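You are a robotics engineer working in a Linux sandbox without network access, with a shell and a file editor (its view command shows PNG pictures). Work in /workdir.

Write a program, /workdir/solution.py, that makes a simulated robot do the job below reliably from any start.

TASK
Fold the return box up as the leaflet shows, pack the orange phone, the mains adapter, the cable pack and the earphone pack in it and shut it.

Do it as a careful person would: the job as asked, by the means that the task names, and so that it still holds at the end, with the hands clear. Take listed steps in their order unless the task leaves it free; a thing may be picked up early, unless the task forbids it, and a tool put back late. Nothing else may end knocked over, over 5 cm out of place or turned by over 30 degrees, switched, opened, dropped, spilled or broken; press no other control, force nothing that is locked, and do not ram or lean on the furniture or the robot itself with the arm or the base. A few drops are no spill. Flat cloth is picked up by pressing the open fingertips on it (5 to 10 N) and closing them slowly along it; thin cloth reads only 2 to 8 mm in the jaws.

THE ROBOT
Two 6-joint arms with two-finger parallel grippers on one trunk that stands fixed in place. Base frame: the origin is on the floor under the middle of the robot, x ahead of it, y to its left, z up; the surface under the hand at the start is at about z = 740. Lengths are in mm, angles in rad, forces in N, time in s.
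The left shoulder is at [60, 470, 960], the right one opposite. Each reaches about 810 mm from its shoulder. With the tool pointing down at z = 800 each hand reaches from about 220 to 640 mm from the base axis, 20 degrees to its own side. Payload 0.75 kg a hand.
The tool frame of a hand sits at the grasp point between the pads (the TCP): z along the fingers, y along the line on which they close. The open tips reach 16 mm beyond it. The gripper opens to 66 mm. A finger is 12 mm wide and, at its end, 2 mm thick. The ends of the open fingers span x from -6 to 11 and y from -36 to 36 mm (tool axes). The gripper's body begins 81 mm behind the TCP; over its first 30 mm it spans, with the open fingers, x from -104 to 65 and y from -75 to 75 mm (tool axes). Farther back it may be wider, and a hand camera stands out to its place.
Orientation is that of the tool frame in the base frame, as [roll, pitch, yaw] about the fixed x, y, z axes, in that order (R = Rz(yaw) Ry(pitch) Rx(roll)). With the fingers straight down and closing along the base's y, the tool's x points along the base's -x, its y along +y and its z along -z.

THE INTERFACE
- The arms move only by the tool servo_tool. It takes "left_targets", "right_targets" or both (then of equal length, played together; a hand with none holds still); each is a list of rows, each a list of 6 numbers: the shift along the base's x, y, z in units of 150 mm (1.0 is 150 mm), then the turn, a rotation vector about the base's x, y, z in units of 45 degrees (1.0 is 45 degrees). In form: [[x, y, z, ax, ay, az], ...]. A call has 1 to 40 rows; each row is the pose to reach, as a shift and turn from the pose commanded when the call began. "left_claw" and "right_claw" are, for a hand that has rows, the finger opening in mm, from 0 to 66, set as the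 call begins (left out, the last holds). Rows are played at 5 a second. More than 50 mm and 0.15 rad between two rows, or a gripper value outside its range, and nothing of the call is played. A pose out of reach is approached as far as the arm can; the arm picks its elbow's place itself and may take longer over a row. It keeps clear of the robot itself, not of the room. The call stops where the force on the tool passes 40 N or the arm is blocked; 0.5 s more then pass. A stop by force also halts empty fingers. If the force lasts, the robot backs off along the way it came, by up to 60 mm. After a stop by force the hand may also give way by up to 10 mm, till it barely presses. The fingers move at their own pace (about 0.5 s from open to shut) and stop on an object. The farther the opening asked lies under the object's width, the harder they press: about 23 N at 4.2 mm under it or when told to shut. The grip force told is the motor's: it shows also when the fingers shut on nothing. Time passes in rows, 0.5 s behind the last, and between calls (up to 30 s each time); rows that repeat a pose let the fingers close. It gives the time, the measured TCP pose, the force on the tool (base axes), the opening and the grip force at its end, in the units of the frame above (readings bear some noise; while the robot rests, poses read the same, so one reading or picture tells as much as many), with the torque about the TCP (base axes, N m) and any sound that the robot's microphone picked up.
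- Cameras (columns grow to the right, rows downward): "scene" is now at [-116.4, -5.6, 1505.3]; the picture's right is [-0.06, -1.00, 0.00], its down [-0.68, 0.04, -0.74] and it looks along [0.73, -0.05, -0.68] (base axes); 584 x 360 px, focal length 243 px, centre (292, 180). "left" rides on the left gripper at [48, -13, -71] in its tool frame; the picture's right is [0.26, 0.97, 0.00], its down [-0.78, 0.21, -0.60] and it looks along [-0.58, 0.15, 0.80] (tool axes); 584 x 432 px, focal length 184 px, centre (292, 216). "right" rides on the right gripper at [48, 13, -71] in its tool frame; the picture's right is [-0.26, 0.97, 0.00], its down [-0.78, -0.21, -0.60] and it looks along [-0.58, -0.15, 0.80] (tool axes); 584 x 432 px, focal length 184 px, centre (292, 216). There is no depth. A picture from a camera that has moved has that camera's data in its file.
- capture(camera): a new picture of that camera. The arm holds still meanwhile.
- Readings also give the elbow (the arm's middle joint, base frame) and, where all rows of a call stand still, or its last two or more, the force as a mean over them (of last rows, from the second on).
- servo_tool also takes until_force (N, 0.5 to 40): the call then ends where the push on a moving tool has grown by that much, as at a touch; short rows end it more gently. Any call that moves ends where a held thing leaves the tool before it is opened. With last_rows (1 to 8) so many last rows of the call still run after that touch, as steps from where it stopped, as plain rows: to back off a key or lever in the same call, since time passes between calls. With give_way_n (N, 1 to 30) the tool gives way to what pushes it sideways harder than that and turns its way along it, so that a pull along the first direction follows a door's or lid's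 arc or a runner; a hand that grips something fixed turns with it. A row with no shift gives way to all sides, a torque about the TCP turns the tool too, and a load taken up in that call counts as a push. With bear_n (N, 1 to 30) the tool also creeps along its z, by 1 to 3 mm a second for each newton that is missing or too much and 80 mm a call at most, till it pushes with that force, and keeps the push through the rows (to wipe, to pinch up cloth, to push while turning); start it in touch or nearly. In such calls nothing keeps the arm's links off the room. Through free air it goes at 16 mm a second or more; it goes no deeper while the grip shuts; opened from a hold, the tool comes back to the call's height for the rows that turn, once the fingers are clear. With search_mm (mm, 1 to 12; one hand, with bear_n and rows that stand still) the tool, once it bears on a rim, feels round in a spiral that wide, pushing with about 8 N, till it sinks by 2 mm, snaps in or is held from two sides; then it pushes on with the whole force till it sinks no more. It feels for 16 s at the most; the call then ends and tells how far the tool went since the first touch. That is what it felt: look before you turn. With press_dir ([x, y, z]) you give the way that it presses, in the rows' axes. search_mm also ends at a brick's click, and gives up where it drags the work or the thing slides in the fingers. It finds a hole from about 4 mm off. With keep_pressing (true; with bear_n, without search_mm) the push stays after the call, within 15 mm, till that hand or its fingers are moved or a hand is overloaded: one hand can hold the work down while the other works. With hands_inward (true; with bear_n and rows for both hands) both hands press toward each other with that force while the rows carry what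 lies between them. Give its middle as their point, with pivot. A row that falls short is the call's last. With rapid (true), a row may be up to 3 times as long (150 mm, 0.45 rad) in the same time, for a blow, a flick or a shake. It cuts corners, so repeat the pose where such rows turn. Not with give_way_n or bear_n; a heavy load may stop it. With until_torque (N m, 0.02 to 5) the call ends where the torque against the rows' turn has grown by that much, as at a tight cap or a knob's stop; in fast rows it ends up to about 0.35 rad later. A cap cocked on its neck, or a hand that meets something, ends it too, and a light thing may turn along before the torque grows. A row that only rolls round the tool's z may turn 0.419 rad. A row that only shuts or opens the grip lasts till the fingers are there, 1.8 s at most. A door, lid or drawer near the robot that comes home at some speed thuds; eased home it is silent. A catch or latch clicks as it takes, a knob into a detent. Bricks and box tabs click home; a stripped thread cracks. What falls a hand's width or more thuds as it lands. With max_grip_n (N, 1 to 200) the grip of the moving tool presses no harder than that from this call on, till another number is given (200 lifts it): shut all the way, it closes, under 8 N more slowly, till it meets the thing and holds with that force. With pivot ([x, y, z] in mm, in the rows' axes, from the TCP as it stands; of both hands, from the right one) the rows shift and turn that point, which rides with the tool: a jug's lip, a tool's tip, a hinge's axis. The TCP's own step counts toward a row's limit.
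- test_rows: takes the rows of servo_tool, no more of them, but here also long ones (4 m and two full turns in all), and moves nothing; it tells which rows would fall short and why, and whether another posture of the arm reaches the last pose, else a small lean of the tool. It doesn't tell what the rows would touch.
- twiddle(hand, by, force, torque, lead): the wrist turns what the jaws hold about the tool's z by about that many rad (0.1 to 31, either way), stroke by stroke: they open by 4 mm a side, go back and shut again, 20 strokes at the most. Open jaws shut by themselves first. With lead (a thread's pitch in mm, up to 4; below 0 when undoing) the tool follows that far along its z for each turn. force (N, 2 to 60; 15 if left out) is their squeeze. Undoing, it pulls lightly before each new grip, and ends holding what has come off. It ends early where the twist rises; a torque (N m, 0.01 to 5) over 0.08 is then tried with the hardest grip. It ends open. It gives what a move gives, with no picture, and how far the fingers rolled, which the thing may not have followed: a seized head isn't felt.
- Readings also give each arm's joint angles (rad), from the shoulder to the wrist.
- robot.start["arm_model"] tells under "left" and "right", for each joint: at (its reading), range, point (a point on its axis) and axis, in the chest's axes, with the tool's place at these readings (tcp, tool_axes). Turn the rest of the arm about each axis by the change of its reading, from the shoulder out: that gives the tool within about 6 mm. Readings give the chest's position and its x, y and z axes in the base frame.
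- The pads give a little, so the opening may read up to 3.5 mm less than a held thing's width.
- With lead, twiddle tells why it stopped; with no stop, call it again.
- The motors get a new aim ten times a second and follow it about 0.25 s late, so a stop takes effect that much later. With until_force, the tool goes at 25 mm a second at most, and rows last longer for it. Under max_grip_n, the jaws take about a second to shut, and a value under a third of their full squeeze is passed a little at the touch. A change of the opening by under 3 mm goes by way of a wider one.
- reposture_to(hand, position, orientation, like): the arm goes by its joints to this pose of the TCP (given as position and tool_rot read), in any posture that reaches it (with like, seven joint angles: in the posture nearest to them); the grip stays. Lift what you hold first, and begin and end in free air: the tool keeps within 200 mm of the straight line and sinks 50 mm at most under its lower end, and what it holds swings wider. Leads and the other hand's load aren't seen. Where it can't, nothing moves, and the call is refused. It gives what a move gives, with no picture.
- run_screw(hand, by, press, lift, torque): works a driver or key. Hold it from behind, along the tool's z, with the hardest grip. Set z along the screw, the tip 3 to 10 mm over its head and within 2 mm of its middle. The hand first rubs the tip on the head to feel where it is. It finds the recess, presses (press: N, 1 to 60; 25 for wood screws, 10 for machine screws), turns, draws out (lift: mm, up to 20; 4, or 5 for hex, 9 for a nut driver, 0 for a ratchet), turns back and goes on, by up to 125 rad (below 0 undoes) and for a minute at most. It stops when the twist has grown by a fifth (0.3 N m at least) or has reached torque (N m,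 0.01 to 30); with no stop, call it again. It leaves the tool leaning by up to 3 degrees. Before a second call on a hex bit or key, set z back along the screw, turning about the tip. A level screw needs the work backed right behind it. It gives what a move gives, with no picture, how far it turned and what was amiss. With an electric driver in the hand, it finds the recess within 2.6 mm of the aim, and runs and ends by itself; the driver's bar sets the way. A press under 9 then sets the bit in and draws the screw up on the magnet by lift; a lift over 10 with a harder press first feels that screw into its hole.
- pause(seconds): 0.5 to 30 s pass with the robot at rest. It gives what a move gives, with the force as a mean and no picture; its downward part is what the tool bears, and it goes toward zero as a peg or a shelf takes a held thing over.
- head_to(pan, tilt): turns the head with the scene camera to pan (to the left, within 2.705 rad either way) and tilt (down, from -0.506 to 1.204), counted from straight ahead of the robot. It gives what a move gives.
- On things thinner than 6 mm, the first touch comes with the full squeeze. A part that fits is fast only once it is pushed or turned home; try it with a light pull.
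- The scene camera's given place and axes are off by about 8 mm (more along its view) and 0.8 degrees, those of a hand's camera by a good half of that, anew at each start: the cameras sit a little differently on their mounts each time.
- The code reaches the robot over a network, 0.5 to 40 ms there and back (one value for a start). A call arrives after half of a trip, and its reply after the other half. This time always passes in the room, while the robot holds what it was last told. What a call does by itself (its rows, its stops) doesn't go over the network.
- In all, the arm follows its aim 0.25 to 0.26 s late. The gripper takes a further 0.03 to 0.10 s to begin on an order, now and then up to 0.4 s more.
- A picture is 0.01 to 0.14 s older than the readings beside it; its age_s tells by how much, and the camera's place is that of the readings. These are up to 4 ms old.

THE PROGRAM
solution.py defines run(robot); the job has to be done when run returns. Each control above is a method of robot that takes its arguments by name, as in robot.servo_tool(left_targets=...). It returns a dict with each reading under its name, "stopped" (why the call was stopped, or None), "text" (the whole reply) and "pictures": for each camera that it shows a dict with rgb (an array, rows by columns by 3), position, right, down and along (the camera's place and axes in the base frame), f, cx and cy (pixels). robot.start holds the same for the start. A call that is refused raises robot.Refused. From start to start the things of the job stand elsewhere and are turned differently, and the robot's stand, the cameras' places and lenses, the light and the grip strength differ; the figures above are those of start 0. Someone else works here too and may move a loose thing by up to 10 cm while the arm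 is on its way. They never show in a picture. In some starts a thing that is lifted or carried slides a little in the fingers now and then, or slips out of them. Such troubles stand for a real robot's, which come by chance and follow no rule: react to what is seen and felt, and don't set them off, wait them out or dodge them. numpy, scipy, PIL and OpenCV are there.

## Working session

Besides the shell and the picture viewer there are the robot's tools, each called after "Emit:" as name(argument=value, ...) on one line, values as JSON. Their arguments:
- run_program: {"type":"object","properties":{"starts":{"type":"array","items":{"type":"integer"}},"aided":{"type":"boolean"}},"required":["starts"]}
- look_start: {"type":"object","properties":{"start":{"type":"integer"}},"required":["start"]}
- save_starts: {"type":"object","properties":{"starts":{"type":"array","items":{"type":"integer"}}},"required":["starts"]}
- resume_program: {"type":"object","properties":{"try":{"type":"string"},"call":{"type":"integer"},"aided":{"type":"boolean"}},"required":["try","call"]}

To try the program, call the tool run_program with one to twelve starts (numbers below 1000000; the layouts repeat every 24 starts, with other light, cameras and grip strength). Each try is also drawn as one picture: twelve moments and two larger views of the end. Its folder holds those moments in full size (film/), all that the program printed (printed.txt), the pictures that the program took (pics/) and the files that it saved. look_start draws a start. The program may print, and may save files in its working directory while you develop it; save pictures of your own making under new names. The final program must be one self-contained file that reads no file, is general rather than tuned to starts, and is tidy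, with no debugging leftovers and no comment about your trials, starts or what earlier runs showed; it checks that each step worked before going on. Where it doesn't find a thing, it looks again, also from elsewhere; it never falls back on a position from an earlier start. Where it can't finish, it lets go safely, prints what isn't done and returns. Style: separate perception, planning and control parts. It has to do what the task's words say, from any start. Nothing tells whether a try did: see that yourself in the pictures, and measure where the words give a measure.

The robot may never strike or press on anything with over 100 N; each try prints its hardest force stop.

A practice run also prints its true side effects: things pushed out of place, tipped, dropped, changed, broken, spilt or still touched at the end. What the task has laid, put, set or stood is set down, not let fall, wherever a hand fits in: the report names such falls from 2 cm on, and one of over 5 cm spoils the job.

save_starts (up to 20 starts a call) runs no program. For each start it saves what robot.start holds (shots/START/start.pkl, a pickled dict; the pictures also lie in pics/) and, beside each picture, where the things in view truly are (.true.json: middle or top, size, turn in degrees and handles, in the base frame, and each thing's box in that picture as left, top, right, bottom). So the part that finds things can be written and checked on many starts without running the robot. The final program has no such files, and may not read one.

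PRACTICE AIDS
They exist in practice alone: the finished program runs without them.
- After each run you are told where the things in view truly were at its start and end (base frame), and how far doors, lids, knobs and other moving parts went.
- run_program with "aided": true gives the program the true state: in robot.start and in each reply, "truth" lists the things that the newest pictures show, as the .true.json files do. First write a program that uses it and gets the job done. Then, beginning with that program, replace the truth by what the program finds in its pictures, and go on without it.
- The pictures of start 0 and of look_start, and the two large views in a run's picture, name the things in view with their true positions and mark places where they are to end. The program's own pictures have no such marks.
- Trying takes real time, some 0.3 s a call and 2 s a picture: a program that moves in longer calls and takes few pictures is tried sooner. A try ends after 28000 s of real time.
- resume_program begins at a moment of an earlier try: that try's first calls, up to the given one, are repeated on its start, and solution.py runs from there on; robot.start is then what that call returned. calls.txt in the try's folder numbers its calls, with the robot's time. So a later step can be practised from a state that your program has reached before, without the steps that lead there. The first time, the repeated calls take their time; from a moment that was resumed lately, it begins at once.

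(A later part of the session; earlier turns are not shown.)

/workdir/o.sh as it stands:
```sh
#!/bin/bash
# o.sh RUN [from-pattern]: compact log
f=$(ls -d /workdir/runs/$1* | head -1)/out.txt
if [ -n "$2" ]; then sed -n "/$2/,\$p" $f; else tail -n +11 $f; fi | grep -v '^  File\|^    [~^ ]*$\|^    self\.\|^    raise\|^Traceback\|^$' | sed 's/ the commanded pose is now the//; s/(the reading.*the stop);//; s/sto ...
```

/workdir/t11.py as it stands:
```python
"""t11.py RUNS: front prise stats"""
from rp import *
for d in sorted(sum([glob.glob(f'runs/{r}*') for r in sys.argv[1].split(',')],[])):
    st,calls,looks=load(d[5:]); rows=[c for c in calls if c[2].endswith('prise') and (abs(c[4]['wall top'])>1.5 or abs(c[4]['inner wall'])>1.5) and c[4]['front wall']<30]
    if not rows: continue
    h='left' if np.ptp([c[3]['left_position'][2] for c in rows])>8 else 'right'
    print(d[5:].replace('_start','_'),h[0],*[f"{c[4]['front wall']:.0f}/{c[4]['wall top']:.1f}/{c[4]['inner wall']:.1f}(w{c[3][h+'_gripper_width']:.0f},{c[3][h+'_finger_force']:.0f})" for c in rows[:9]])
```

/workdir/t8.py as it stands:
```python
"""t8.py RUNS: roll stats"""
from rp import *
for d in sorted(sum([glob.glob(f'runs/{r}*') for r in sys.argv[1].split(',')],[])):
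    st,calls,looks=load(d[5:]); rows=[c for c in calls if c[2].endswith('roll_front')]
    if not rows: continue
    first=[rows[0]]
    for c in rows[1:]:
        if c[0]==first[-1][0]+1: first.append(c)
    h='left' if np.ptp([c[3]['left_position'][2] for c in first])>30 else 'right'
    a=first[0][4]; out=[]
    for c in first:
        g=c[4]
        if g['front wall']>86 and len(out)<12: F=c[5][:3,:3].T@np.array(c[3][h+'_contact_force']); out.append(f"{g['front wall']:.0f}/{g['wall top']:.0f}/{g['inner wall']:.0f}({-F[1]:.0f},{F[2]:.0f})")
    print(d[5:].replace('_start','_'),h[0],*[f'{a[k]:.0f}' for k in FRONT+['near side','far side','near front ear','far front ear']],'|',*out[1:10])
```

View /workdir/v/a.png

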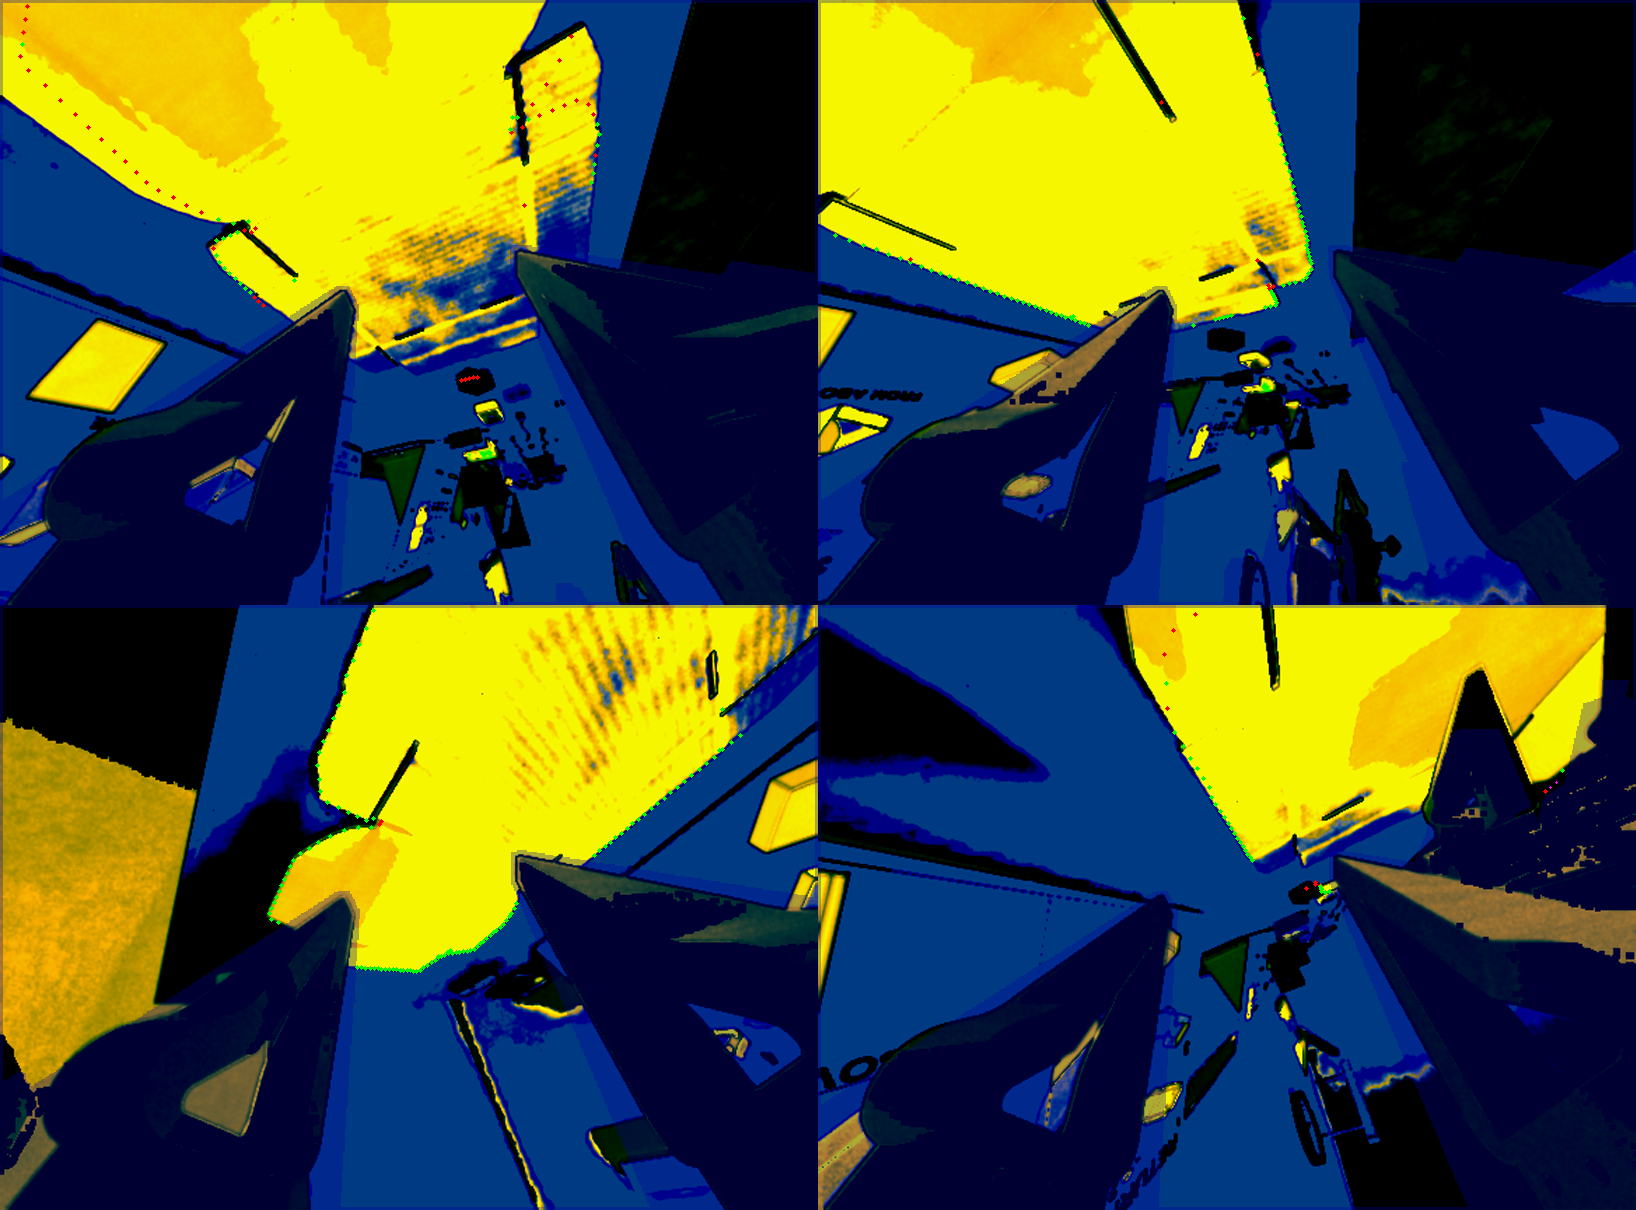

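```bash
cd /workdir && ./o.sh 090_start153 "== fold_ears" | head -24; ./o.sh 090_start152 "== fold_ears" | head -34; ./o.sh 090_start155 "== fold_ears" | head -44; python t11.py 090; python t8.py 090
```

```text
== fold_ears call 321 clock 469 [425 5 359.8] NS84? NFE84? NBE89 FS84? FFE87? FBE91?
- lock the front wall @321
  334r 28/1.00 e8,2,0.1 FBE91:90 see_edge
  350r 28/0.96 e8,3,0.3 FW9:8 WT16:18~3 IW5:5~3 NFE84:81 see_edge
  371r 97/1.00 e8,3,0.2 FW50:50 fold_front
  !406 STOP row 1 (right hand): the force on the tool passed its limit at 46 N (the reading fold_front>roll_front
  !! lock the front wall: row 1 (right hand): the force on the tool passed its limit at 46 N  measured one
  414s 271/0.97 e9,1,0.2 FW59?:58 WT37?:45~6 IW6?:27~28 NS78?:75 NFE88?:83 NBE89:83 FS78?:84 
- lock the front wall @414
  429r 77/1.00 e7,3,-0.4 NS85:85 square_side
  431r 69/1.00 e7,-2,0.2 FW46:54 WT30:42~4 FS78:79 FBE91:82 fold_front
  !458 STOP row 1 (right hand): the force on the tool passed its limit at 40 N (the reading fold_front>roll_front
  !! lock the front wall: row 1 (right hand): the force on the tool passed its limit at 40 N  measured one
  466s 245/0.68 e11,-31,0.6 FW35?:77 WT57?:47~6 FS84?:83 FFE92?:87~4 
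- lock the front wall @466
  479r 31/1.00 e7,-26,0.4 FW34:69 fold_front
  !505 STOP row 1 (right hand): the force on the tool passed its limit at 40 N (the reading fold_front>roll_front
  !! lock the front wall: row 1 (right hand): the force on the tool passed its limit at 40 N  measured one
  513s 254/0.71 e12,-33,0.6 FW36?:81 IW6?:27~4 NS84?:81 NBE88:77~3 FS84?:89 FBE91:78 
- lock the front wall @513
  525r 24/0.67 e10,-24,0.1 fold_front
  !! lock the front wall: the inner wall does not come in
  !530 STOP row 3 (right hand): the held thing left the tool; 
  538s 255/0.73 e12,-40,0.3 FW23?:78 
== fold_ears call 303 clock 455 [427 -7 174.7] NS85? NFE85 NBE89? FS73? FFE86? FBE91?
- lock the front wall @303
  322l 59/0.98 e0,-0,-0.1 FS84:91 square_side
  324l 26/1.00 e-3,1,0.2 see_edge
  340l 25/1.00 e-1,0,0.1 FW15:12 WT16:22~3 IW5:3~3 see_edge
  362l 84/1.00 e-2,0,-0.1 FW50:45 fold_front
  !393 STOP row 1 (left hand): the force on the tool passed its limit at 40 N (the readings fold_front>roll_front
  !! lock the front wall: row 1 (left hand): the force on the tool passed its limit at 40 N  measured one
  401s 249/0.96 e-2,-3,-0.1 FW72?:58 WT33:42~6 IW5:28~28 NS74?:77 NFE89?:87 FS74?:81 FFE89?:89 
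- lock the front wall @401
  420l 61/0.97 e-3,-1,0.6 FW59:58 NS85:85 square_side
  422l 69/1.00 e-4,4,-0.1 FW47:52 WT27:46~4 FS74:76 FBE91:87 fold_front
  !444 STOP row 1 (left hand): the held thing left the tool;  fold_front>roll_front
  !460 STOP row 1 (left hand): the held thing left the tool;  fold_front>roll_front
  477s 292/0.31 FAIL e1,34,-0.0 FW51?:55~20 WT30?:42~6 IW-1:50~28 
- lock the front wall @477
  491l 66/0.24 FAIL e-4,-0,-0.2 FW42:101 FBE91:91~3 fold_front
  !! lock the front wall: the box is not where it was
  499s 267/0.79 e-2,-1,-0.3 WT30?:37~5 IW-1:28~28 
- lock the front wall @499
  514l 50/0.42 FAIL e-3,-1,-0.3 fold_front
  !! lock the front wall: the box is not where it was
  522s 295/0.69 e-2,-1,-0.1 FW41?:95 IW-1:17~28 
              self.folder.fold_front, 4)
    return _step(s,task,done,w,*a,**k)
job.Unfinished: could not lock the front wall
END [430 -40 173.0] FW41? WT30? IW-1 NS84? NFE89? NBE89 FS74? FFE89? FBE91
END ora[ -10. -353.    6.] mai[ 159. -319.   10.] cab[-106.  328.    8.] ear[-214.  226.    8.]
== fold_ears call 236 clock 367 [423 -10 178.6] NS85? NFE85? NBE89? FS84? FFE86? FBE91?
- lock the front wall @236
  249l 35/1.00 e-6,1,0.2 see_edge
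  267l 32/1.00 e-6,0,0.3 WT33:33 IW7:6~3 see_edge
  289l 80/0.99 e-5,0,0.3 FW43:44 fold_front
  !326 STOP row 1 (left hand): the held thing left the tool;  fold_front>roll_front
  !331 STOP row 2 (right hand): the force on the tool passed its limit at 40 N (the reading fold_front>seat_tabs
  !! lock the front wall: row 2 (right hand): the force on the tool passed its limit at 40 N  measured one
  339s 310/0.75 e-7,1,0.3 FW90?:100 WT70:36~6 IW109?:28~28 NS89?:88 NFE90:87 NBE88?:85 FS88?:90 FFE90?:86 
- lock the front wall @339
  354l 78/0.96 e-6,-1,0.4 fold_front
  372s 285/0.67 e-4,-1,0.4 FW51?:109 WT55:28~5 IW63:28~28 NFE86:84 
- lock the front wall @372
  387l 104/0.76 e-3,20,0.4 fold_front
  !393 STOP row 12 (left hand): the force on the tool passed its limit at 43 N (the reading fold_front>seat_tabs
  !! lock the front wall: row 12 (left hand): the force on the tool passed its limit at 43 N  measured one
  401s 281/0.69 e-4,2,0.1 IW63:17~28 
- lock the front wall @401
  415l 102/0.75 e-5,20,0.2 FW50:112 FBE90:87 fold_front
    r=f(**kw); s.n+=1; s.B.update(r); s.clock=r.get('clock',s.clock); s.last=r
Refused: -0.7450909090909092 is not a number from 0 to 66
END [427 -4 176.8] FW47 WT56 IW66 NS90 NFE87 NBE88 FS90 FFE90? FBE90
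END ora[-134. -317.    6.] mai[ 104. -316.   10.] cab[-242.  318.    8.] ear[ 64. 376.   8.]
090_148 l 4/3.2/2.7(w50,6) 16/36.7/17.9(w37,2) 19/57.6/13.3(w4,9) 14/38.5/9.8(w66,0) 6/27.2/6.7(w66,0)
090_149 l 4/2.8/2.4(w55,6) 3/2.5/1.9(w54,7) 3/3.1/2.4(w56,6) 13/42.6/16.2(w42,2) 15/65.1/16.4(w6,7) 9/46.0/9.6(w66,1) 0/30.0/5.7(w66,0)
090_150 l 4/3.8/3.3(w47,6) 6/50.8/15.5(w35,1) 10/67.9/14.4(w4,7) 7/46.3/6.7(w66,0) 0/32.8/3.7(w66,0)
090_151 l 4/2.6/2.1(w52,6) 15/34.3/17.0(w43,2) 19/57.7/15.6(w4,8) 13/38.0/8.7(w66,0) 6/26.3/5.7(w66,0)
090_152 l 4/3.5/3.0(w47,6) 19/35.1/15.9(w35,2) 25/22.0/7.5(w66,0) 15/16.3/4.7(w66,0)
090_153 r 3/2.4/1.9(w48,7) 17/32.7/16.8(w40,2) 28/34.7/15.1(w17,2) 22/23.7/9.2(w66,1) 9/15.8/5.3(w66,0)
090_154 l 3/3.8/3.3(w52,6) 15/38.5/12.7(w44,2) 20/56.7/13.1(w11,2) 16/40.8/6.0(w66,0) 6/26.1/2.3(w66,0)
090_155 l 3/2.6/2.1(w52,6) 10/48.6/19.2(w32,1) 12/67.2/15.8(w5,8) 6/47.7/10.6(w66,1) 1/32.7/7.1(w66,0)
090_156 l 4/3.2/2.8(w58,6) 6/47.8/16.4(w49,2) 9/63.4/15.2(w22,2) 9/46.4/9.1(w66,0) 0/28.8/4.4(w66,0)
090_157 l 3/2.2/1.8(w53,6) 15/35.9/17.2(w42,2) 22/54.3/14.1(w4,9) 16/35.1/8.8(w66,0) 8/24.5/5.7(w66,0)
090_166 l 4/2.8/2.3(w53,5) 14/39.1/15.7(w43,2) 16/63.7/14.5(w5,7) 9/44.2/8.5(w66,1) 2/30.6/5.3(w66,0)
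090_148 l 48 28 7 84 84 86 86 | 88/39/9(7,7) 89/44/10(7,9) 91/48/11(10,6) 92/53/11(14,6) 92/53/12(13,5) 92/54/13(11,4) 92/58/14(11,7) 92/62/18(11,8) 92/60/24(13,12)
090_149 l 47 30 6 84 84 86 87 | 91/55/10(13,6) 92/56/11(13,4) 92/61/12(11,6) 92/63/14(9,7) 92/63/20(11,10) 91/62/29(12,14) 91/63/31(12,16) 88/95/28(7,6) 88/97/32(7,7)
090_150 l 45 33 4 84 84 85 86 | 86/52/7(9,7) 87/57/8(9,8) 91/57/8(10,6) 91/61/9(12,6) 91/59/8(12,4) 91/60/9(12,4) 91/61/14(14,7) 91/61/22(15,10) 91/62/29(14,10)
090_151 l 49 27 6 84 85 86 88 | 88/33/6(9,4) 89/36/7(8,7) 91/42/8(9,7) 91/49/10(9,6) 91/50/10(13,5) 92/54/11(14,5) 92/54/12(13,6) 92/55/13(12,5) 92/62/14(12,6)
090_152 l 50 17 5 83 84 85 86 | 91/21/6(11,3) 91/24/7(12,5) 91/28/8(11,6) 92/32/10(12,8) 92/38/11(12,10) 93/44/12(14,8) 98/42/11(13,7) 101/40/10(15,4) 102/40/10(14,4)
090_153 r 50 16 6 83 83 84 88 | 90/18/6(11,3) 91/20/6(12,3) 91/24/8(12,7) 91/29/10(11,7) 92/33/11(11,10) 93/36/12(14,8) 94/41/12(15,6) 100/35/11(16,4) 101/34/11(14,4)
090_154 l 49 26 2 84 84 84 86 | 88/31/2(9,4) 88/35/3(9,6) 90/35/3(8,6) 91/36/4(9,6) 91/46/6(10,8) 91/49/6(12,6) 92/50/7(14,5) 92/54/9(14,4) 92/57/10(13,5)
090_155 l 43 33 7 84 84 85 86 | 88/43/8(9,4) 89/45/9(9,5) 90/49/10(8,7) 91/54/10(11,5) 92/57/11(11,6) 92/59/12(11,5) 92/59/15(12,6) 92/59/21(12,10) 91/60/24(13,10)
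090_156 l 48 29 5 84 84 85 86 | 87/46/8(6,8) 87/51/9(8,7) 89/51/9(9,7) 91/56/10(12,7) 92/59/10(14,5) 92/57/11(13,5) 92/64/12(10,6) 92/63/18(11,7) 92/63/22(12,10)
090_157 l 49 25 6 85 84 86 86 | 89/32/6(9,5) 91/32/6(9,7) 91/36/8(9,7) 91/43/9(13,5) 92/46/10(15,5) 92/49/12(14,4) 92/50/12(13,5) 92/55/14(13,5) 92/62/14(9,6)
090_166 l 46 31 6 84 84 85 86 | 88/42/7(9,5) 89/45/8(9,7) 90/49/8(8,9) 91/55/9(12,7) 92/58/10(13,7) 92/58/11(11,5) 92/60/12(12,5) 92/61/14(12,8) 92/60/22(16,9)
```

```bash
cd /workdir && python tr.py 090_start153 372 406 right FW WT IW NS FS NFE FFE; python tr.py 090_start157 340 375 left FW WT IW NS FS NFE FFE
```

```text
372 roll_front -0,-183,108 0,-118,119 w66 F 6,-6,-3 50/16/6/83/84/83/88 t-122.8,87.9 b428,6
373 roll_front -0,-173,89 0,-126,112 w52 F -2,2,5 50/16/6/83/84/83/88 t-122.8,87.9 b428,6
374 roll_front -2,-173,39 -2,-126,62 w52 F -2,0,5 50/16/6/83/84/83/88 t-123.5,87.5 b428,6
375 roll_front -1,-165,35 -1,-118,57 w52 F 10,-8,4 54/16/6/83/84/83/88 t-116.7,91.0 b428,6
376 roll_front 0,-152,40 -0,-106,63 w52 F 11,-8,3 61/16/6/83/84/83/88 t-105.1,95.6 b428,6
377 roll_front 1,-147,42 1,-101,65 w52 F 10,-9,2 64/16/6/83/85/83/88 t-99.8,97.1 b428,6
378 roll_front 1,-143,45 1,-96,67 w52 F 11,-9,2 68/16/6/82/85/83/88 t-92.6,98.8 b428,6
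379 roll_front -0,-135,48 -0,-89,70 w52 F 12,-11,2 74/16/6/82/87/83/88 t-81.8,100.2 b428,6
380 roll_front -0,-127,48 -0,-81,71 w52 F 11,-10,3 81/16/6/82/88/83/88 t-70.6,100.4 b428,6
381 roll_front -1,-118,47 -1,-72,70 w52 F 11,-10,3 88/17/6/82/89/83/89 t-57.4,99.1 b428,6
382 roll_front -1,-116,47 -1,-70,69 w52 F 11,-11,3 90/18/6/82/90/83/90 t-54.5,98.4 b428,6
383 roll_front -1,-114,46 -1,-68,69 w52 F 13,-12,3 91/20/6/82/92/83/92 t-50.2,96.9 b428,6
384 roll_front -1,-112,45 -1,-66,68 w52 F 11,-12,7 91/24/8/82/92/83/93 t-45.8,94.6 b428,6
385 roll_front -2,-110,44 -1,-63,66 w52 F 12,-11,7 91/29/10/82/98/83/99 t-39.8,90.7 b428,6
386 roll_front -2,-108,42 -1,-61,65 w52 F 11,-11,10 92/33/11/82/103/83/105 t-35.1,86.9 b428,6
387 roll_front -2,-106,41 -1,-59,64 w51 F 14,-14,8 93/36/12/82/110/83/114 t-31.2,83.5 b428,6
388 roll_front -1,-103,40 -1,-56,62 w51 F 14,-15,6 94/41/12/80/122/82/136 t-26.0,78.4 b428,6
389 roll_front -2,-95,41 -2,-49,64 w51 F 12,-16,4 100/35/11/71/132/76/145 t-22.5,79.5 b428,6
390 roll_front -2,-88,44 -2,-42,67 w51 F 12,-14,4 101/34/11/70/134/74/145 t-21.4,78.8 b428,6
391 roll_front -2,-85,43 -2,-39,66 w51 F 9,-14,5 102/37/12/70/137/73/146 t-18.3,74.8 b428,6
392 roll_front -1,-82,39 -2,-36,63 w52 F 7,-12,7 103/41/14/70/139/72/147 t-14.9,69.6 b428,6
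393 roll_front -1,-77,38 -2,-35,59 w48 F 9,-12,7 103/48/14/69/138/71/144 t-12.2,63.2 b428,6
394 roll_front -2,-78,39 -2,-34,58 w48 F 7,-11,11 103/49/14/70/141/70/144 t-11.5,61.7 b428,6
395 roll_front -2,-75,42 -2,-34,57 w44 F 6,-9,14 103/50/15/71/142/70/143 t-11.2,60.2 b428,6
396 roll_front -2,-76,43 -2,-34,57 w44 F 7,-10,15 103/50/15/71/143/70/143 t-11.3,60.1 b428,6
397 roll_front -2,-74,46 -2,-34,57 w42 F 7,-6,15 103/52/15/71/143/71/143 t-11.5,59.5 b428,6
398 roll_front -2,-75,47 -2,-35,56 w42 F 7,-4,14 102/52/15/71/143/71/144 t-11.7,59.1 b428,6
399 roll_front -2,-72,49 -2,-36,55 w37 F 8,-7,17 101/56/16/73/144/73/144 t-12.4,57.2 b428,6
400 roll_front -2,-71,51 -2,-38,55 w33 F 8,-4,16 99/58/16/74/144/74/144 t-13.6,56.3 b428,6
401 roll_front -2,-69,53 -2,-40,55 w29 F 9,-4,17 97/62/16/75/143/75/143 t-15.6,56.0 b428,6
402 roll_front -2,-69,54 -2,-38,54 w31 F 21,-21,23 99/63/15/78/148/78/148 t-13.7,53.6 b428,6
403 roll_front -3,-70,54 -2,-38,54 w32 F 6,-3,28 99/63/15/78/148/78/148 t-13.7,53.6 b428,6
404 roll_front -3,-70,54 -2,-38,54 w32 F 16,-15,28 99/63/14/78/148/78/148 t-13.8,53.5 b428,6
405 roll_front -3,-70,54 -2,-38,53 w32 F 14,-18,30 98/64/14/78/148/78/148 t-13.9,53.4 b429,6
406 roll_front -2,-64,54 -1,-38,54 w26 F 4,-7,3 98/65/13/79/148/79/149 t-14.3,53.3 b430,7
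340 fold_front -0,-117,118 -0,-182,107 w66 F 8,-9,-1 49/25/6/85/86/84/86 t-115.9,89.5 b430,-12
342 roll_front -1,-115,119 -1,-180,108 w66 F 1,-1,-6 49/25/6/85/86/84/86 t-115.9,89.5 b430,-12
343 roll_front -1,-121,112 -1,-168,89 w52 F -2,3,4 49/25/6/85/86/84/86 t-115.9,89.5 b430,-12
344 roll_front -2,-122,64 -1,-169,42 w52 F -3,1,4 49/25/6/85/86/84/86 t-115.9,89.5 b430,-12
345 roll_front -0,-114,60 -0,-160,37 w52 F 9,-8,3 50/25/6/85/86/84/86 t-115.0,89.9 b430,-12
346 roll_front 0,-102,65 1,-149,42 w52 F 10,-8,1 58/25/6/85/86/84/86 t-102.5,94.6 b430,-12
347 roll_front 0,-98,66 1,-144,43 w52 F 10,-9,3 61/25/6/85/86/84/86 t-96.1,96.3 b430,-12
348 roll_front -0,-92,68 0,-138,45 w52 F 10,-8,2 66/25/6/85/86/84/86 t-88.2,97.8 b430,-12
349 roll_front 0,-86,69 0,-132,46 w52 F 10,-10,2 71/25/6/84/87/84/87 t-79.1,98.7 b430,-12
350 roll_front -1,-78,69 -1,-124,46 w52 F 10,-9,2 78/26/6/84/88/84/88 t-67.6,98.4 b430,-12
351 roll_front -0,-71,69 -0,-117,46 w52 F 9,-9,3 83/26/6/84/89/84/89 t-57.3,97.0 b430,-12
352 roll_front -0,-69,69 -0,-115,46 w52 F 9,-10,4 84/29/6/84/89/84/89 t-53.4,95.7 b430,-12
353 roll_front 0,-67,68 0,-113,45 w52 F 9,-9,6 86/30/6/84/89/84/89 t-49.8,94.5 b430,-12
354 roll_front 0,-63,66 -0,-109,43 w52 F 10,-9,5 89/32/6/84/90/84/90 t-42.9,91.8 b430,-12
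355 roll_front -1,-62,64 -1,-109,42 w52 F 10,-9,7 91/32/6/84/92/84/92 t-40.6,90.9 b430,-12
356 roll_front -1,-61,63 -1,-108,40 w52 F 9,-9,7 91/36/8/84/93/84/93 t-36.6,87.5 b430,-12
357 roll_front -1,-59,61 -1,-105,39 w52 F 12,-13,5 91/43/9/84/96/84/96 t-31.8,82.4 b430,-12
358 roll_front -2,-55,62 -2,-101,40 w52 F 12,-15,5 92/46/10/84/107/84/106 t-28.1,78.4 b430,-12
359 roll_front -3,-47,65 -3,-93,42 w52 F 10,-14,4 92/49/12/84/106/84/106 t-26.3,75.2 b430,-12
360 roll_front -3,-42,66 -2,-88,43 w52 F 8,-13,5 92/50/12/84/106/84/105 t-25.3,73.4 b430,-12
361 roll_front -3,-38,63 -2,-85,41 w52 F 9,-13,5 92/55/14/84/106/84/105 t-22.9,68.0 b430,-12
362 roll_front -2,-35,60 -2,-82,37 w52 F 4,-9,6 92/62/14/84/106/84/105 t-21.0,62.0 b430,-12
363 roll_front -1,-35,57 -1,-78,37 w48 F 8,-13,8 92/63/19/84/104/84/103 t-20.3,57.2 b430,-12
364 roll_front -1,-35,53 -1,-76,37 w44 F 8,-12,12 91/62/28/85/104/85/103 t-20.2,51.1 b430,-12
365 roll_front -1,-35,52 -1,-76,37 w44 F 9,-12,13 91/62/30/85/104/85/103 t-20.3,49.8 b430,-12
366 roll_front -1,-35,51 -1,-77,38 w44 F 8,-11,16 91/60/34/85/103/85/103 t-20.6,47.8 b430,-12
367 roll_front 3,-41,35 3,-80,26 w40 F 8,-9,6 87/92/32/89/89/89/89 t-29.9,24.9 b430,-12
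368 roll_front 5,-40,31 5,-76,25 w37 F 10,-8,4 88/96/33/90/90/90/90 t-31.7,20.9 b430,-12
369 roll_front 5,-40,30 4,-77,25 w37 F 10,-8,6 88/97/35/90/90/90/90 t-33.2,18.8 b430,-12
370 roll_front 2,-44,26 2,-77,24 w33 F 12,-8,5 88/97/44/90/90/90/90 t-38.2,13.2 b430,-12
371 roll_front 2,-48,24 2,-76,23 w28 F 13,-8,5 88/98/52/90/90/90/90 t-43.9,8.9 b430,-12
372 roll_front 1,-44,23 1,-76,24 w32 F 9,-10,4 88/97/47/90/90/90/90 t-40.2,11.7 b430,-12
373 roll_front 1,-43,18 1,-76,20 w32 F 10,-8,6 88/97/51/90/90/90/90 t-42.7,9.8 b430,-12
374 roll_front -0,-45,9 -0,-77,11 w32 F 12,-11,6 89/98/59/90/90/90/90 t-48.8,6.2 b430,-12
375 roll_front 0,-46,3 0,-78,5 w33 F 11,-9,5 89/97/62/90/90/90/90 t-50.6,5.4 b430,-12
```

```bash
cd /workdir && python tr.py 090_start152 363 393 left FW WT IW NS FS NFE FFE; echo; python tr.py 090_start155 312 332 left FW WT IW; python tr.py 090_start155 326 332 right FW
```

```text
363 roll_front -1,-118,120 -1,-183,108 w66 F 1,-1,-7 50/17/5/83/85/84/86 t-122.8,87.9 b429,-7
364 roll_front -0,-128,111 -0,-175,88 w52 F -2,2,3 50/17/5/83/85/84/86 t-122.8,87.9 b429,-7
365 roll_front 1,-127,59 0,-174,36 w52 F -3,2,5 50/17/5/83/85/84/86 t-122.8,87.9 b429,-7
366 roll_front 0,-119,54 0,-166,31 w52 F 11,-6,3 53/17/5/83/85/84/86 t-118.0,90.4 b429,-7
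367 roll_front 1,-108,59 1,-154,36 w52 F 7,-5,-2 60/17/5/83/85/84/86 t-106.5,95.1 b429,-7
368 roll_front 1,-104,63 0,-150,40 w52 F 9,-6,-1 62/17/5/83/85/84/86 t-102.3,96.4 b429,-7
369 roll_front 0,-100,64 0,-146,41 w52 F 13,-8,3 65/17/5/83/85/84/86 t-98.2,97.5 b429,-7
370 roll_front -0,-93,66 0,-140,43 w52 F 13,-9,2 71/17/5/83/86/84/86 t-88.4,99.5 b429,-7
371 roll_front -1,-85,67 -1,-131,45 w52 F 13,-9,3 78/17/5/83/87/83/88 t-76.1,100.5 b429,-7
372 roll_front -1,-78,68 -1,-125,45 w52 F 13,-9,2 83/17/5/83/88/83/88 t-66.0,100.2 b429,-7
373 roll_front -0,-70,67 -0,-117,45 w52 F 11,-10,4 90/18/5/83/90/83/90 t-54.7,98.5 b429,-7
374 roll_front -0,-68,67 -0,-114,44 w52 F 12,-11,3 91/21/6/83/92/83/92 t-49.6,96.6 b429,-7
375 roll_front -0,-66,66 -1,-113,44 w52 F 13,-12,5 91/24/7/83/92/83/92 t-46.1,94.7 b429,-7
376 roll_front -0,-64,65 -1,-110,43 w52 F 13,-11,6 91/28/8/83/100/83/100 t-41.0,91.7 b429,-7
377 roll_front -0,-62,64 -1,-109,41 w52 F 14,-12,8 92/32/10/83/105/83/106 t-36.3,88.2 b429,-8
378 roll_front -0,-60,62 -1,-106,40 w52 F 13,-12,10 92/38/11/82/108/83/110 t-30.7,82.6 b429,-8
379 roll_front -0,-57,61 -1,-104,39 w52 F 15,-14,8 93/44/12/82/118/82/119 t-26.5,77.5 b429,-7
380 roll_front -0,-52,60 -1,-98,38 w51 F 15,-13,7 98/42/11/76/138/74/129 t-21.0,75.1 b429,-8
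381 roll_front -2,-47,61 -2,-94,39 w51 F 15,-15,4 101/40/10/75/147/71/136 t-18.5,74.4 b429,-8
382 roll_front -3,-43,62 -3,-90,40 w51 F 13,-14,4 102/40/10/73/148/71/138 t-17.5,74.0 b429,-8
383 roll_front -3,-38,60 -2,-84,38 w51 F 11,-13,6 103/44/12/72/149/70/143 t-13.7,67.9 b429,-8
384 roll_front -3,-35,59 -2,-78,37 w48 F 9,-11,6 104/47/13/70/147/68/144 t-11.4,64.0 b429,-8
385 roll_front -3,-34,57 -3,-79,38 w48 F 9,-11,9 105/49/13/68/147/68/144 t-10.2,61.3 b429,-8
386 roll_front -3,-34,56 -3,-74,41 w44 F 12,-14,17 105/50/13/69/146/69/146 t-9.7,60.0 b429,-8
387 roll_front -3,-34,57 -3,-76,43 w44 F 8,-10,16 105/50/13/69/146/69/146 t-9.8,59.9 b429,-8
388 roll_front -3,-34,56 -3,-74,45 w41 F 8,-7,16 105/51/13/69/146/69/146 t-9.9,59.3 b429,-8
389 roll_front -3,-34,56 -4,-75,47 w42 F 10,-5,16 104/52/13/69/147/69/147 t-10.1,59.1 b429,-8
390 roll_front -3,-35,56 -4,-72,49 w38 F 10,-6,16 103/54/14/71/148/71/148 t-10.6,57.6 b429,-8
391 roll_front -3,-36,55 -3,-69,51 w33 F 7,-2,18 102/57/14/73/149/73/149 t-11.5,55.9 b429,-8
392 roll_front -3,-37,55 -3,-68,52 w30 F 10,-5,17 100/60/14/73/149/73/149 t-13.0,55.3 b429,-8
393 roll_front -3,-36,55 -3,-68,55 w32 F -11,8,6 101/61/13/75/152/75/152 t-11.9,54.1 b430,-8

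312 roll_front -3,-37,50 -2,-79,36 w44 F 5,-11,11 91/61/35 t-20.9,46.6 b424,-11
313 roll_front 8,-38,35 8,-77,25 w40 F 2,-4,5 88/90/29 t-27.8,28.0 b425,-11
314 roll_front 8,-37,32 8,-77,24 w40 F 11,-10,6 89/93/28 t-28.1,25.2 b425,-11
315 roll_front 5,-42,28 5,-78,23 w36 F 10,-7,5 88/96/36 t-33.3,18.7 b425,-11
316 roll_front 2,-43,29 2,-78,24 w36 F 10,-8,4 88/96/35 t-33.0,19.1 b425,-11
317 roll_front 1,-45,27 2,-78,25 w33 F 11,-8,4 88/97/40 t-35.8,15.7 b425,-11
318 roll_front 2,-49,24 2,-77,23 w28 F 11,-7,6 88/97/48 t-41.3,10.8 b425,-11
319 roll_front 1,-44,22 1,-79,24 w35 F 8,-5,4 88/96/45 t-38.3,13.4 b425,-11
320 roll_front 1,-45,18 1,-76,19 w31 F 9,-11,7 88/97/50 t-42.4,9.9 b425,-11
321 roll_front 0,-44,10 1,-76,12 w32 F -1,2,6 88/97/54 t-44.7,8.4 b425,-11
322 roll_front 1,-45,4 1,-77,6 w32 F -4,6,5 89/97/57 t-46.7,7.3 b425,-11
323 roll_front 2,-49,2 2,-75,3 w26 F -8,10,5 89/97/62 t-50.5,5.4 b425,-11
324 roll_front 1,-52,2 2,-75,4 w23 F -13,16,-8 89/89/74 t-53.4,5.4 b425,-11
325 roll_front 2,-56,3 2,-75,4 w19 F -15,19,-10 89/79/89 t-57.5,5.4 b425,-11
326 roll_front 2,-61,3 2,-78,4 w17 F 8,-8,0 90/70/105 t-63.6,5.3 b425,-11
327 roll_front 3,-62,4 3,-77,5 w15 F -14,18,-8 90/70/105 t-63.6,5.3 b425,-11
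328 roll_front 4,-65,6 4,-76,7 w11 F -15,20,-6 90/70/108 t-65.8,5.2 b424,-10
329 roll_front 4,-65,8 4,-76,8 w11 F -1,7,-14 90/70/109 t-66.0,5.2 b423,-10
330 seat_tabs 4,-67,9 4,-76,10 w9 F 0,4,-12 90/70/110 t-67.5,5.0 b423,-10
331 seat_tabs 4,-65,12 4,-75,13 w11 F 8,-8,-0 90/70/109 t-66.2,5.2 b423,-9
332  4,-65,13 3,-75,13 w11 F 7,-10,2 90/70/109 t-66.2,5.2 b423,-9
326 roll_front -16,34,7 13,36,6 w30 F -0,1,3 90  b425,-11
327 roll_front -16,34,7 13,35,6 w29 F -2,-3,20 90  b425,-11
328 roll_front -16,34,7 13,35,6 w30 F 0,-3,21 90  b424,-10
329 roll_front -16,34,7 13,35,6 w29 F 0,-3,24 90  b423,-10
330 seat_tabs -16,34,7 13,35,6 w30 F 0,-2,23 90  b423,-10
331 seat_tabs -16,35,7 13,36,6 w30 F 0,0,3 90  b423,-9
332  -17,35,7 13,36,7 w30 F 0,-1,2 90  b423,-9
```

```bash
cd /workdir && python tr.py 090_start155 352 372 left FW WT IW;  python tr.py 090_start157 376 392 left FW WT IW; python t12.py 090; cat t12.py
```

```text
352 fold_front 103,-394,229 106,-460,229 w66 F 0,0,1 90/70/109 t-66.1,5.2 b424,-3
353 fold_front -0,-117,118 -0,-182,106 w66 F 8,-6,2 90/70/109 t-66.0,5.2 b424,-3
355 fold_front 1,-119,120 2,-184,108 w66 F -2,2,-6 90/70/108 t-65.9,5.2 b424,-3
356 fold_front -1,-53,111 -1,-87,112 w34 F 12,-14,-1 90/70/108 t-65.8,5.2 b424,-3
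357 fold_front 0,-51,28 1,-85,30 w34 F -1,0,4 90/70/108 t-65.8,5.2 b424,-3
358 seat_tabs -0,-67,26 -0,-76,27 w9 F 3,-5,7 90/70/110 t-67.4,5.0 b424,-3
359 seat_tabs -0,-64,26 0,-76,27 w12 F -4,1,8 90/69/104 t-62.3,5.4 b424,-3
360 seat_tabs -2,-64,18 -1,-76,18 w12 F 1,-1,26 90/69/106 t-63.1,5.3 b424,-3
361 seat_tabs -2,-65,18 -1,-76,18 w12 F 12,-12,7 90/69/106 t-63.3,5.3 b424,-4
362 seat_tabs -1,-60,13 -1,-84,15 w24 F 7,-5,4 89/73/95 t-58.2,5.9 b424,-4
363 seat_tabs -1,-59,67 -1,-84,67 w24 F 1,-1,-6 53/54/61 t-56.6,55.7 b424,-4
364 press_ridg 2,-68,65 w0 F -11,11,-1 52/54/61 t-56.7,55.7 b424,-4
365 press_ridg 1,-70,66 w0 F 1,-0,-6 52/54/63 t-56.9,54.3 b424,-4
366 press_ridg 1,-73,65 w0 F -13,14,-2 52/54/63 t-56.9,54.4 b424,-4
367 press_ridg -1,-71,66 w0 F 1,-2,-6 52/55/63 t-57.1,53.9 b424,-4
368  -1,-71,98 w0 F -1,1,-6 52/55/63 t-57.1,53.9 b424,-4
369  1,-69,99 w0 F -1,2,-5 51/55/63 t-57.2,54.1 b426,-2
370  1,-68,100 w0 F -3,2,-6 51/55/63 t-57.2,54.1 b426,-2
371  113,-395,228 116,-461,229 w66 F -9,1,-0 51/55/63 t-57.2,54.1 b426,-2
376 roll_front 0,-46,2 0,-73,3 w26 F -11,13,2 89/97/62 t-50.6,5.5 b429,-12
377 roll_front 1,-49,3 1,-73,4 w23 F -16,23,-9 89/89/74 t-53.2,5.5 b429,-12
378 roll_front 1,-54,4 0,-73,4 w19 F -5,10,-9 89/78/91 t-58.0,5.5 b429,-11
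379 roll_front -0,-62,7 -0,-76,7 w14 F 8,-10,0 90/70/109 t-66.2,5.2 b429,-12
380 roll_front -0,-61,7 -1,-76,7 w14 F -12,15,-4 90/70/109 t-66.2,5.2 b429,-12
381 roll_front 2,-62,9 1,-73,10 w11 F -14,21,-10 90/70/109 t-66.2,5.2 b429,-11
382 roll_front 2,-62,12 2,-73,12 w11 F -12,19,-4 90/70/109 t-66.2,5.2 b429,-11
383 seat_tabs 2,-64,13 2,-73,14 w9 F 2,2,-9 90/71/109 t-67.5,5.0 b428,-11
384 seat_tabs 2,-63,14 2,-74,15 w11 F -2,5,-8 90/74/106 t-67.4,4.7 b428,-11
385 seat_tabs 6,-63,2 6,-72,2 w10 F 4,-4,17 90/82/99 t-67.5,3.8 b428,-11
386 seat_tabs 6,-63,2 6,-72,2 w10 F -0,-0,15 90/82/99 t-67.5,3.8 b428,-11
387 seat_tabs 5,-60,2 5,-83,3 w23 F 3,-6,18 90/81/98 t-66.4,3.8 b429,-12
388 seat_tabs 4,-59,61 3,-84,61 w24 F 2,-2,-6 90/81/98 t-66.4,3.8 b429,-12
389 press_ridg -1,-68,66 w0 F 13,-14,-0 90/81/98 t-66.4,3.8 b429,-12
390 press_ridg -2,-68,66 w0 F 2,-3,-6 90/81/98 t-66.4,3.8 b429,-12
391  -2,-67,98 w0 F 1,-1,-6 90/81/98 t-66.4,3.8 b429,-12
392  -0,-65,99 w0 F 1,-1,-6 90/81/98 t-66.4,3.8 b431,-9
090_148 l 333 max97 0:g12 F13,-5 79/4.1 | 4:g1 F17,-7 80/4.0 | -12:g3 F-2,15 83/3.6C | -12:g3 F-7,1 83/3.6S | -12:g2 F9,16 83/3.6
090_149 l 394 max98 0:g15 F11,-6 79/4.0 | 2:g3 F20,-9 80/4.0 | -10:g1 F-0,16 83/3.6C | -10:g1 F-1,13 83/3.6 | -9:g0 F-4,17 83/3.7
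090_150 l 344 max97 0:g10 F16,-5 81/3.9 | 6:g2 F8,-1 82/3.8 | -10:g4 F-7,16 83/3.6 | -10:g3 F1,15 83/3.6 | -10:g0 F-2,18 83/3.6
090_151 l 397 max98 0:g12 F5,-3 76/4.4 | 1:g2 F5,-7 78/4.3 | -12:g1 F-6,14 82/3.7C | -12:g0 F-4,13 82/3.7 | -12:g0 F-5,0 82/3.8
090_152 l 463 max109 0:g10 F4,-1 24/99.7 | 1:g2 F9,-0 25/99.4 | -8:g5 F-9,25 19/100.7 | -8:g5 F-1,17 19/100.7 | -11:g3 F-4,8 36/96.5
090_154 l 574 max96 0:g11 F15,-3 76/4.4 | 2:g2 F12,-1 78/4.3 | -10:g1 F4,20 82/3.7C | -10:g1 F-6,16 82/3.7 | -10:g0 F2,19 82/3.8
090_155 l 330 max97 0:g20 F4,-12 70/5.0 | 3:g2 F-8,-0 70/5.2S | 4:g3 F-10,2 70/5.2 | 33:g4 F2,-12 70/5.2 | 41:g3 F-1,-6 70/5.2
090_155 l 358 max97 0:g15 F-5,7 70/5.0 | 0:g15 F1,8 69/5.4 | -8:g15 F-1,26 69/5.3 | -9:g15 F-12,7 69/5.3 | -12:g1 F-5,4 73/5.9
090_155 l 391 max97 0:g13 F2,18 56/50.7 | -0:g13 F2,19 56/50.7 | 0:g0 F-6,1 56/50.5S | 0:g0 F-9,0 56/50.7 | 40:g0 F-1,-6 55/53.9
090_155 l 419 max97 0:g2 F-4,18 56/50.8
090_156 l 343 max98 0:g11 F6,-5 77/4.3 | 4:g1 F9,-7 78/4.2 | -10:g3 F3,17 83/3.6C | -10:g2 F8,15 83/3.6 | -9:g0 F1,17 83/3.7
090_157 l 383 max98 0:g10 F2,-9 71/5.0 | 1:g1 F5,-8 74/4.7 | -11:g1 F-4,17 82/3.8C | -11:g1 F-0,15 82/3.8 | -11:g0 F-6,18 81/3.8
090_166 l 461 max97 0:g11 F14,-6 71/5.0 | 8:g17 F6,-9 76/4.5 | -9:g0 F5,20 83/3.6C | -9:g0 F0,15 83/3.6 | -8:g0 F1,19 82/3.7
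"""t12.py RUNS: drag stats"""
from rp import *
for d in sorted(sum([glob.glob(f'runs/{r}*') for r in sys.argv[1].split(',')],[])):
    st,calls,looks=load(d[5:]); idx=[i for i,c in enumerate(calls) if c[2].endswith('seat_tabs') and not calls[i-1][2].endswith('seat_tabs')]
    for i in idx:
        h='left' if abs(calls[i][3]['left_gripper_width']-9)<abs(calls[i][3]['right_gripper_width']-9) else 'right'
        if calls[i][3][h+'_gripper_width']>14: continue
        wt=max(c[4]['wall top'] for c in calls[:i]); out=[]
        z0=calls[i][3][h+'_position'][2]
        for c in calls[i:i+int(os.environ.get('K',5))]:
            g=c[4]; F=c[5][:3,:3].T@np.array(c[3][h+'_contact_force']); t=apply(folded(g)['inner wall'],[0,-176.3,0])
            out.append(f"{c[3][h+'_position'][2]-z0:.0f}:g{c[3][h+'_finger_force']:.0f} F{F[1]:.0f},{F[2]:.0f} {g['wall top']:.0f}/{t[2]:.1f}"+('C' if c[3].get('heard') else '')+('S' if c[3].get('stopped') else ''))
        print(d[5:].replace('_start','_'),h[0],calls[i][0],f'max{wt:.0f}',' | '.join(out))
```

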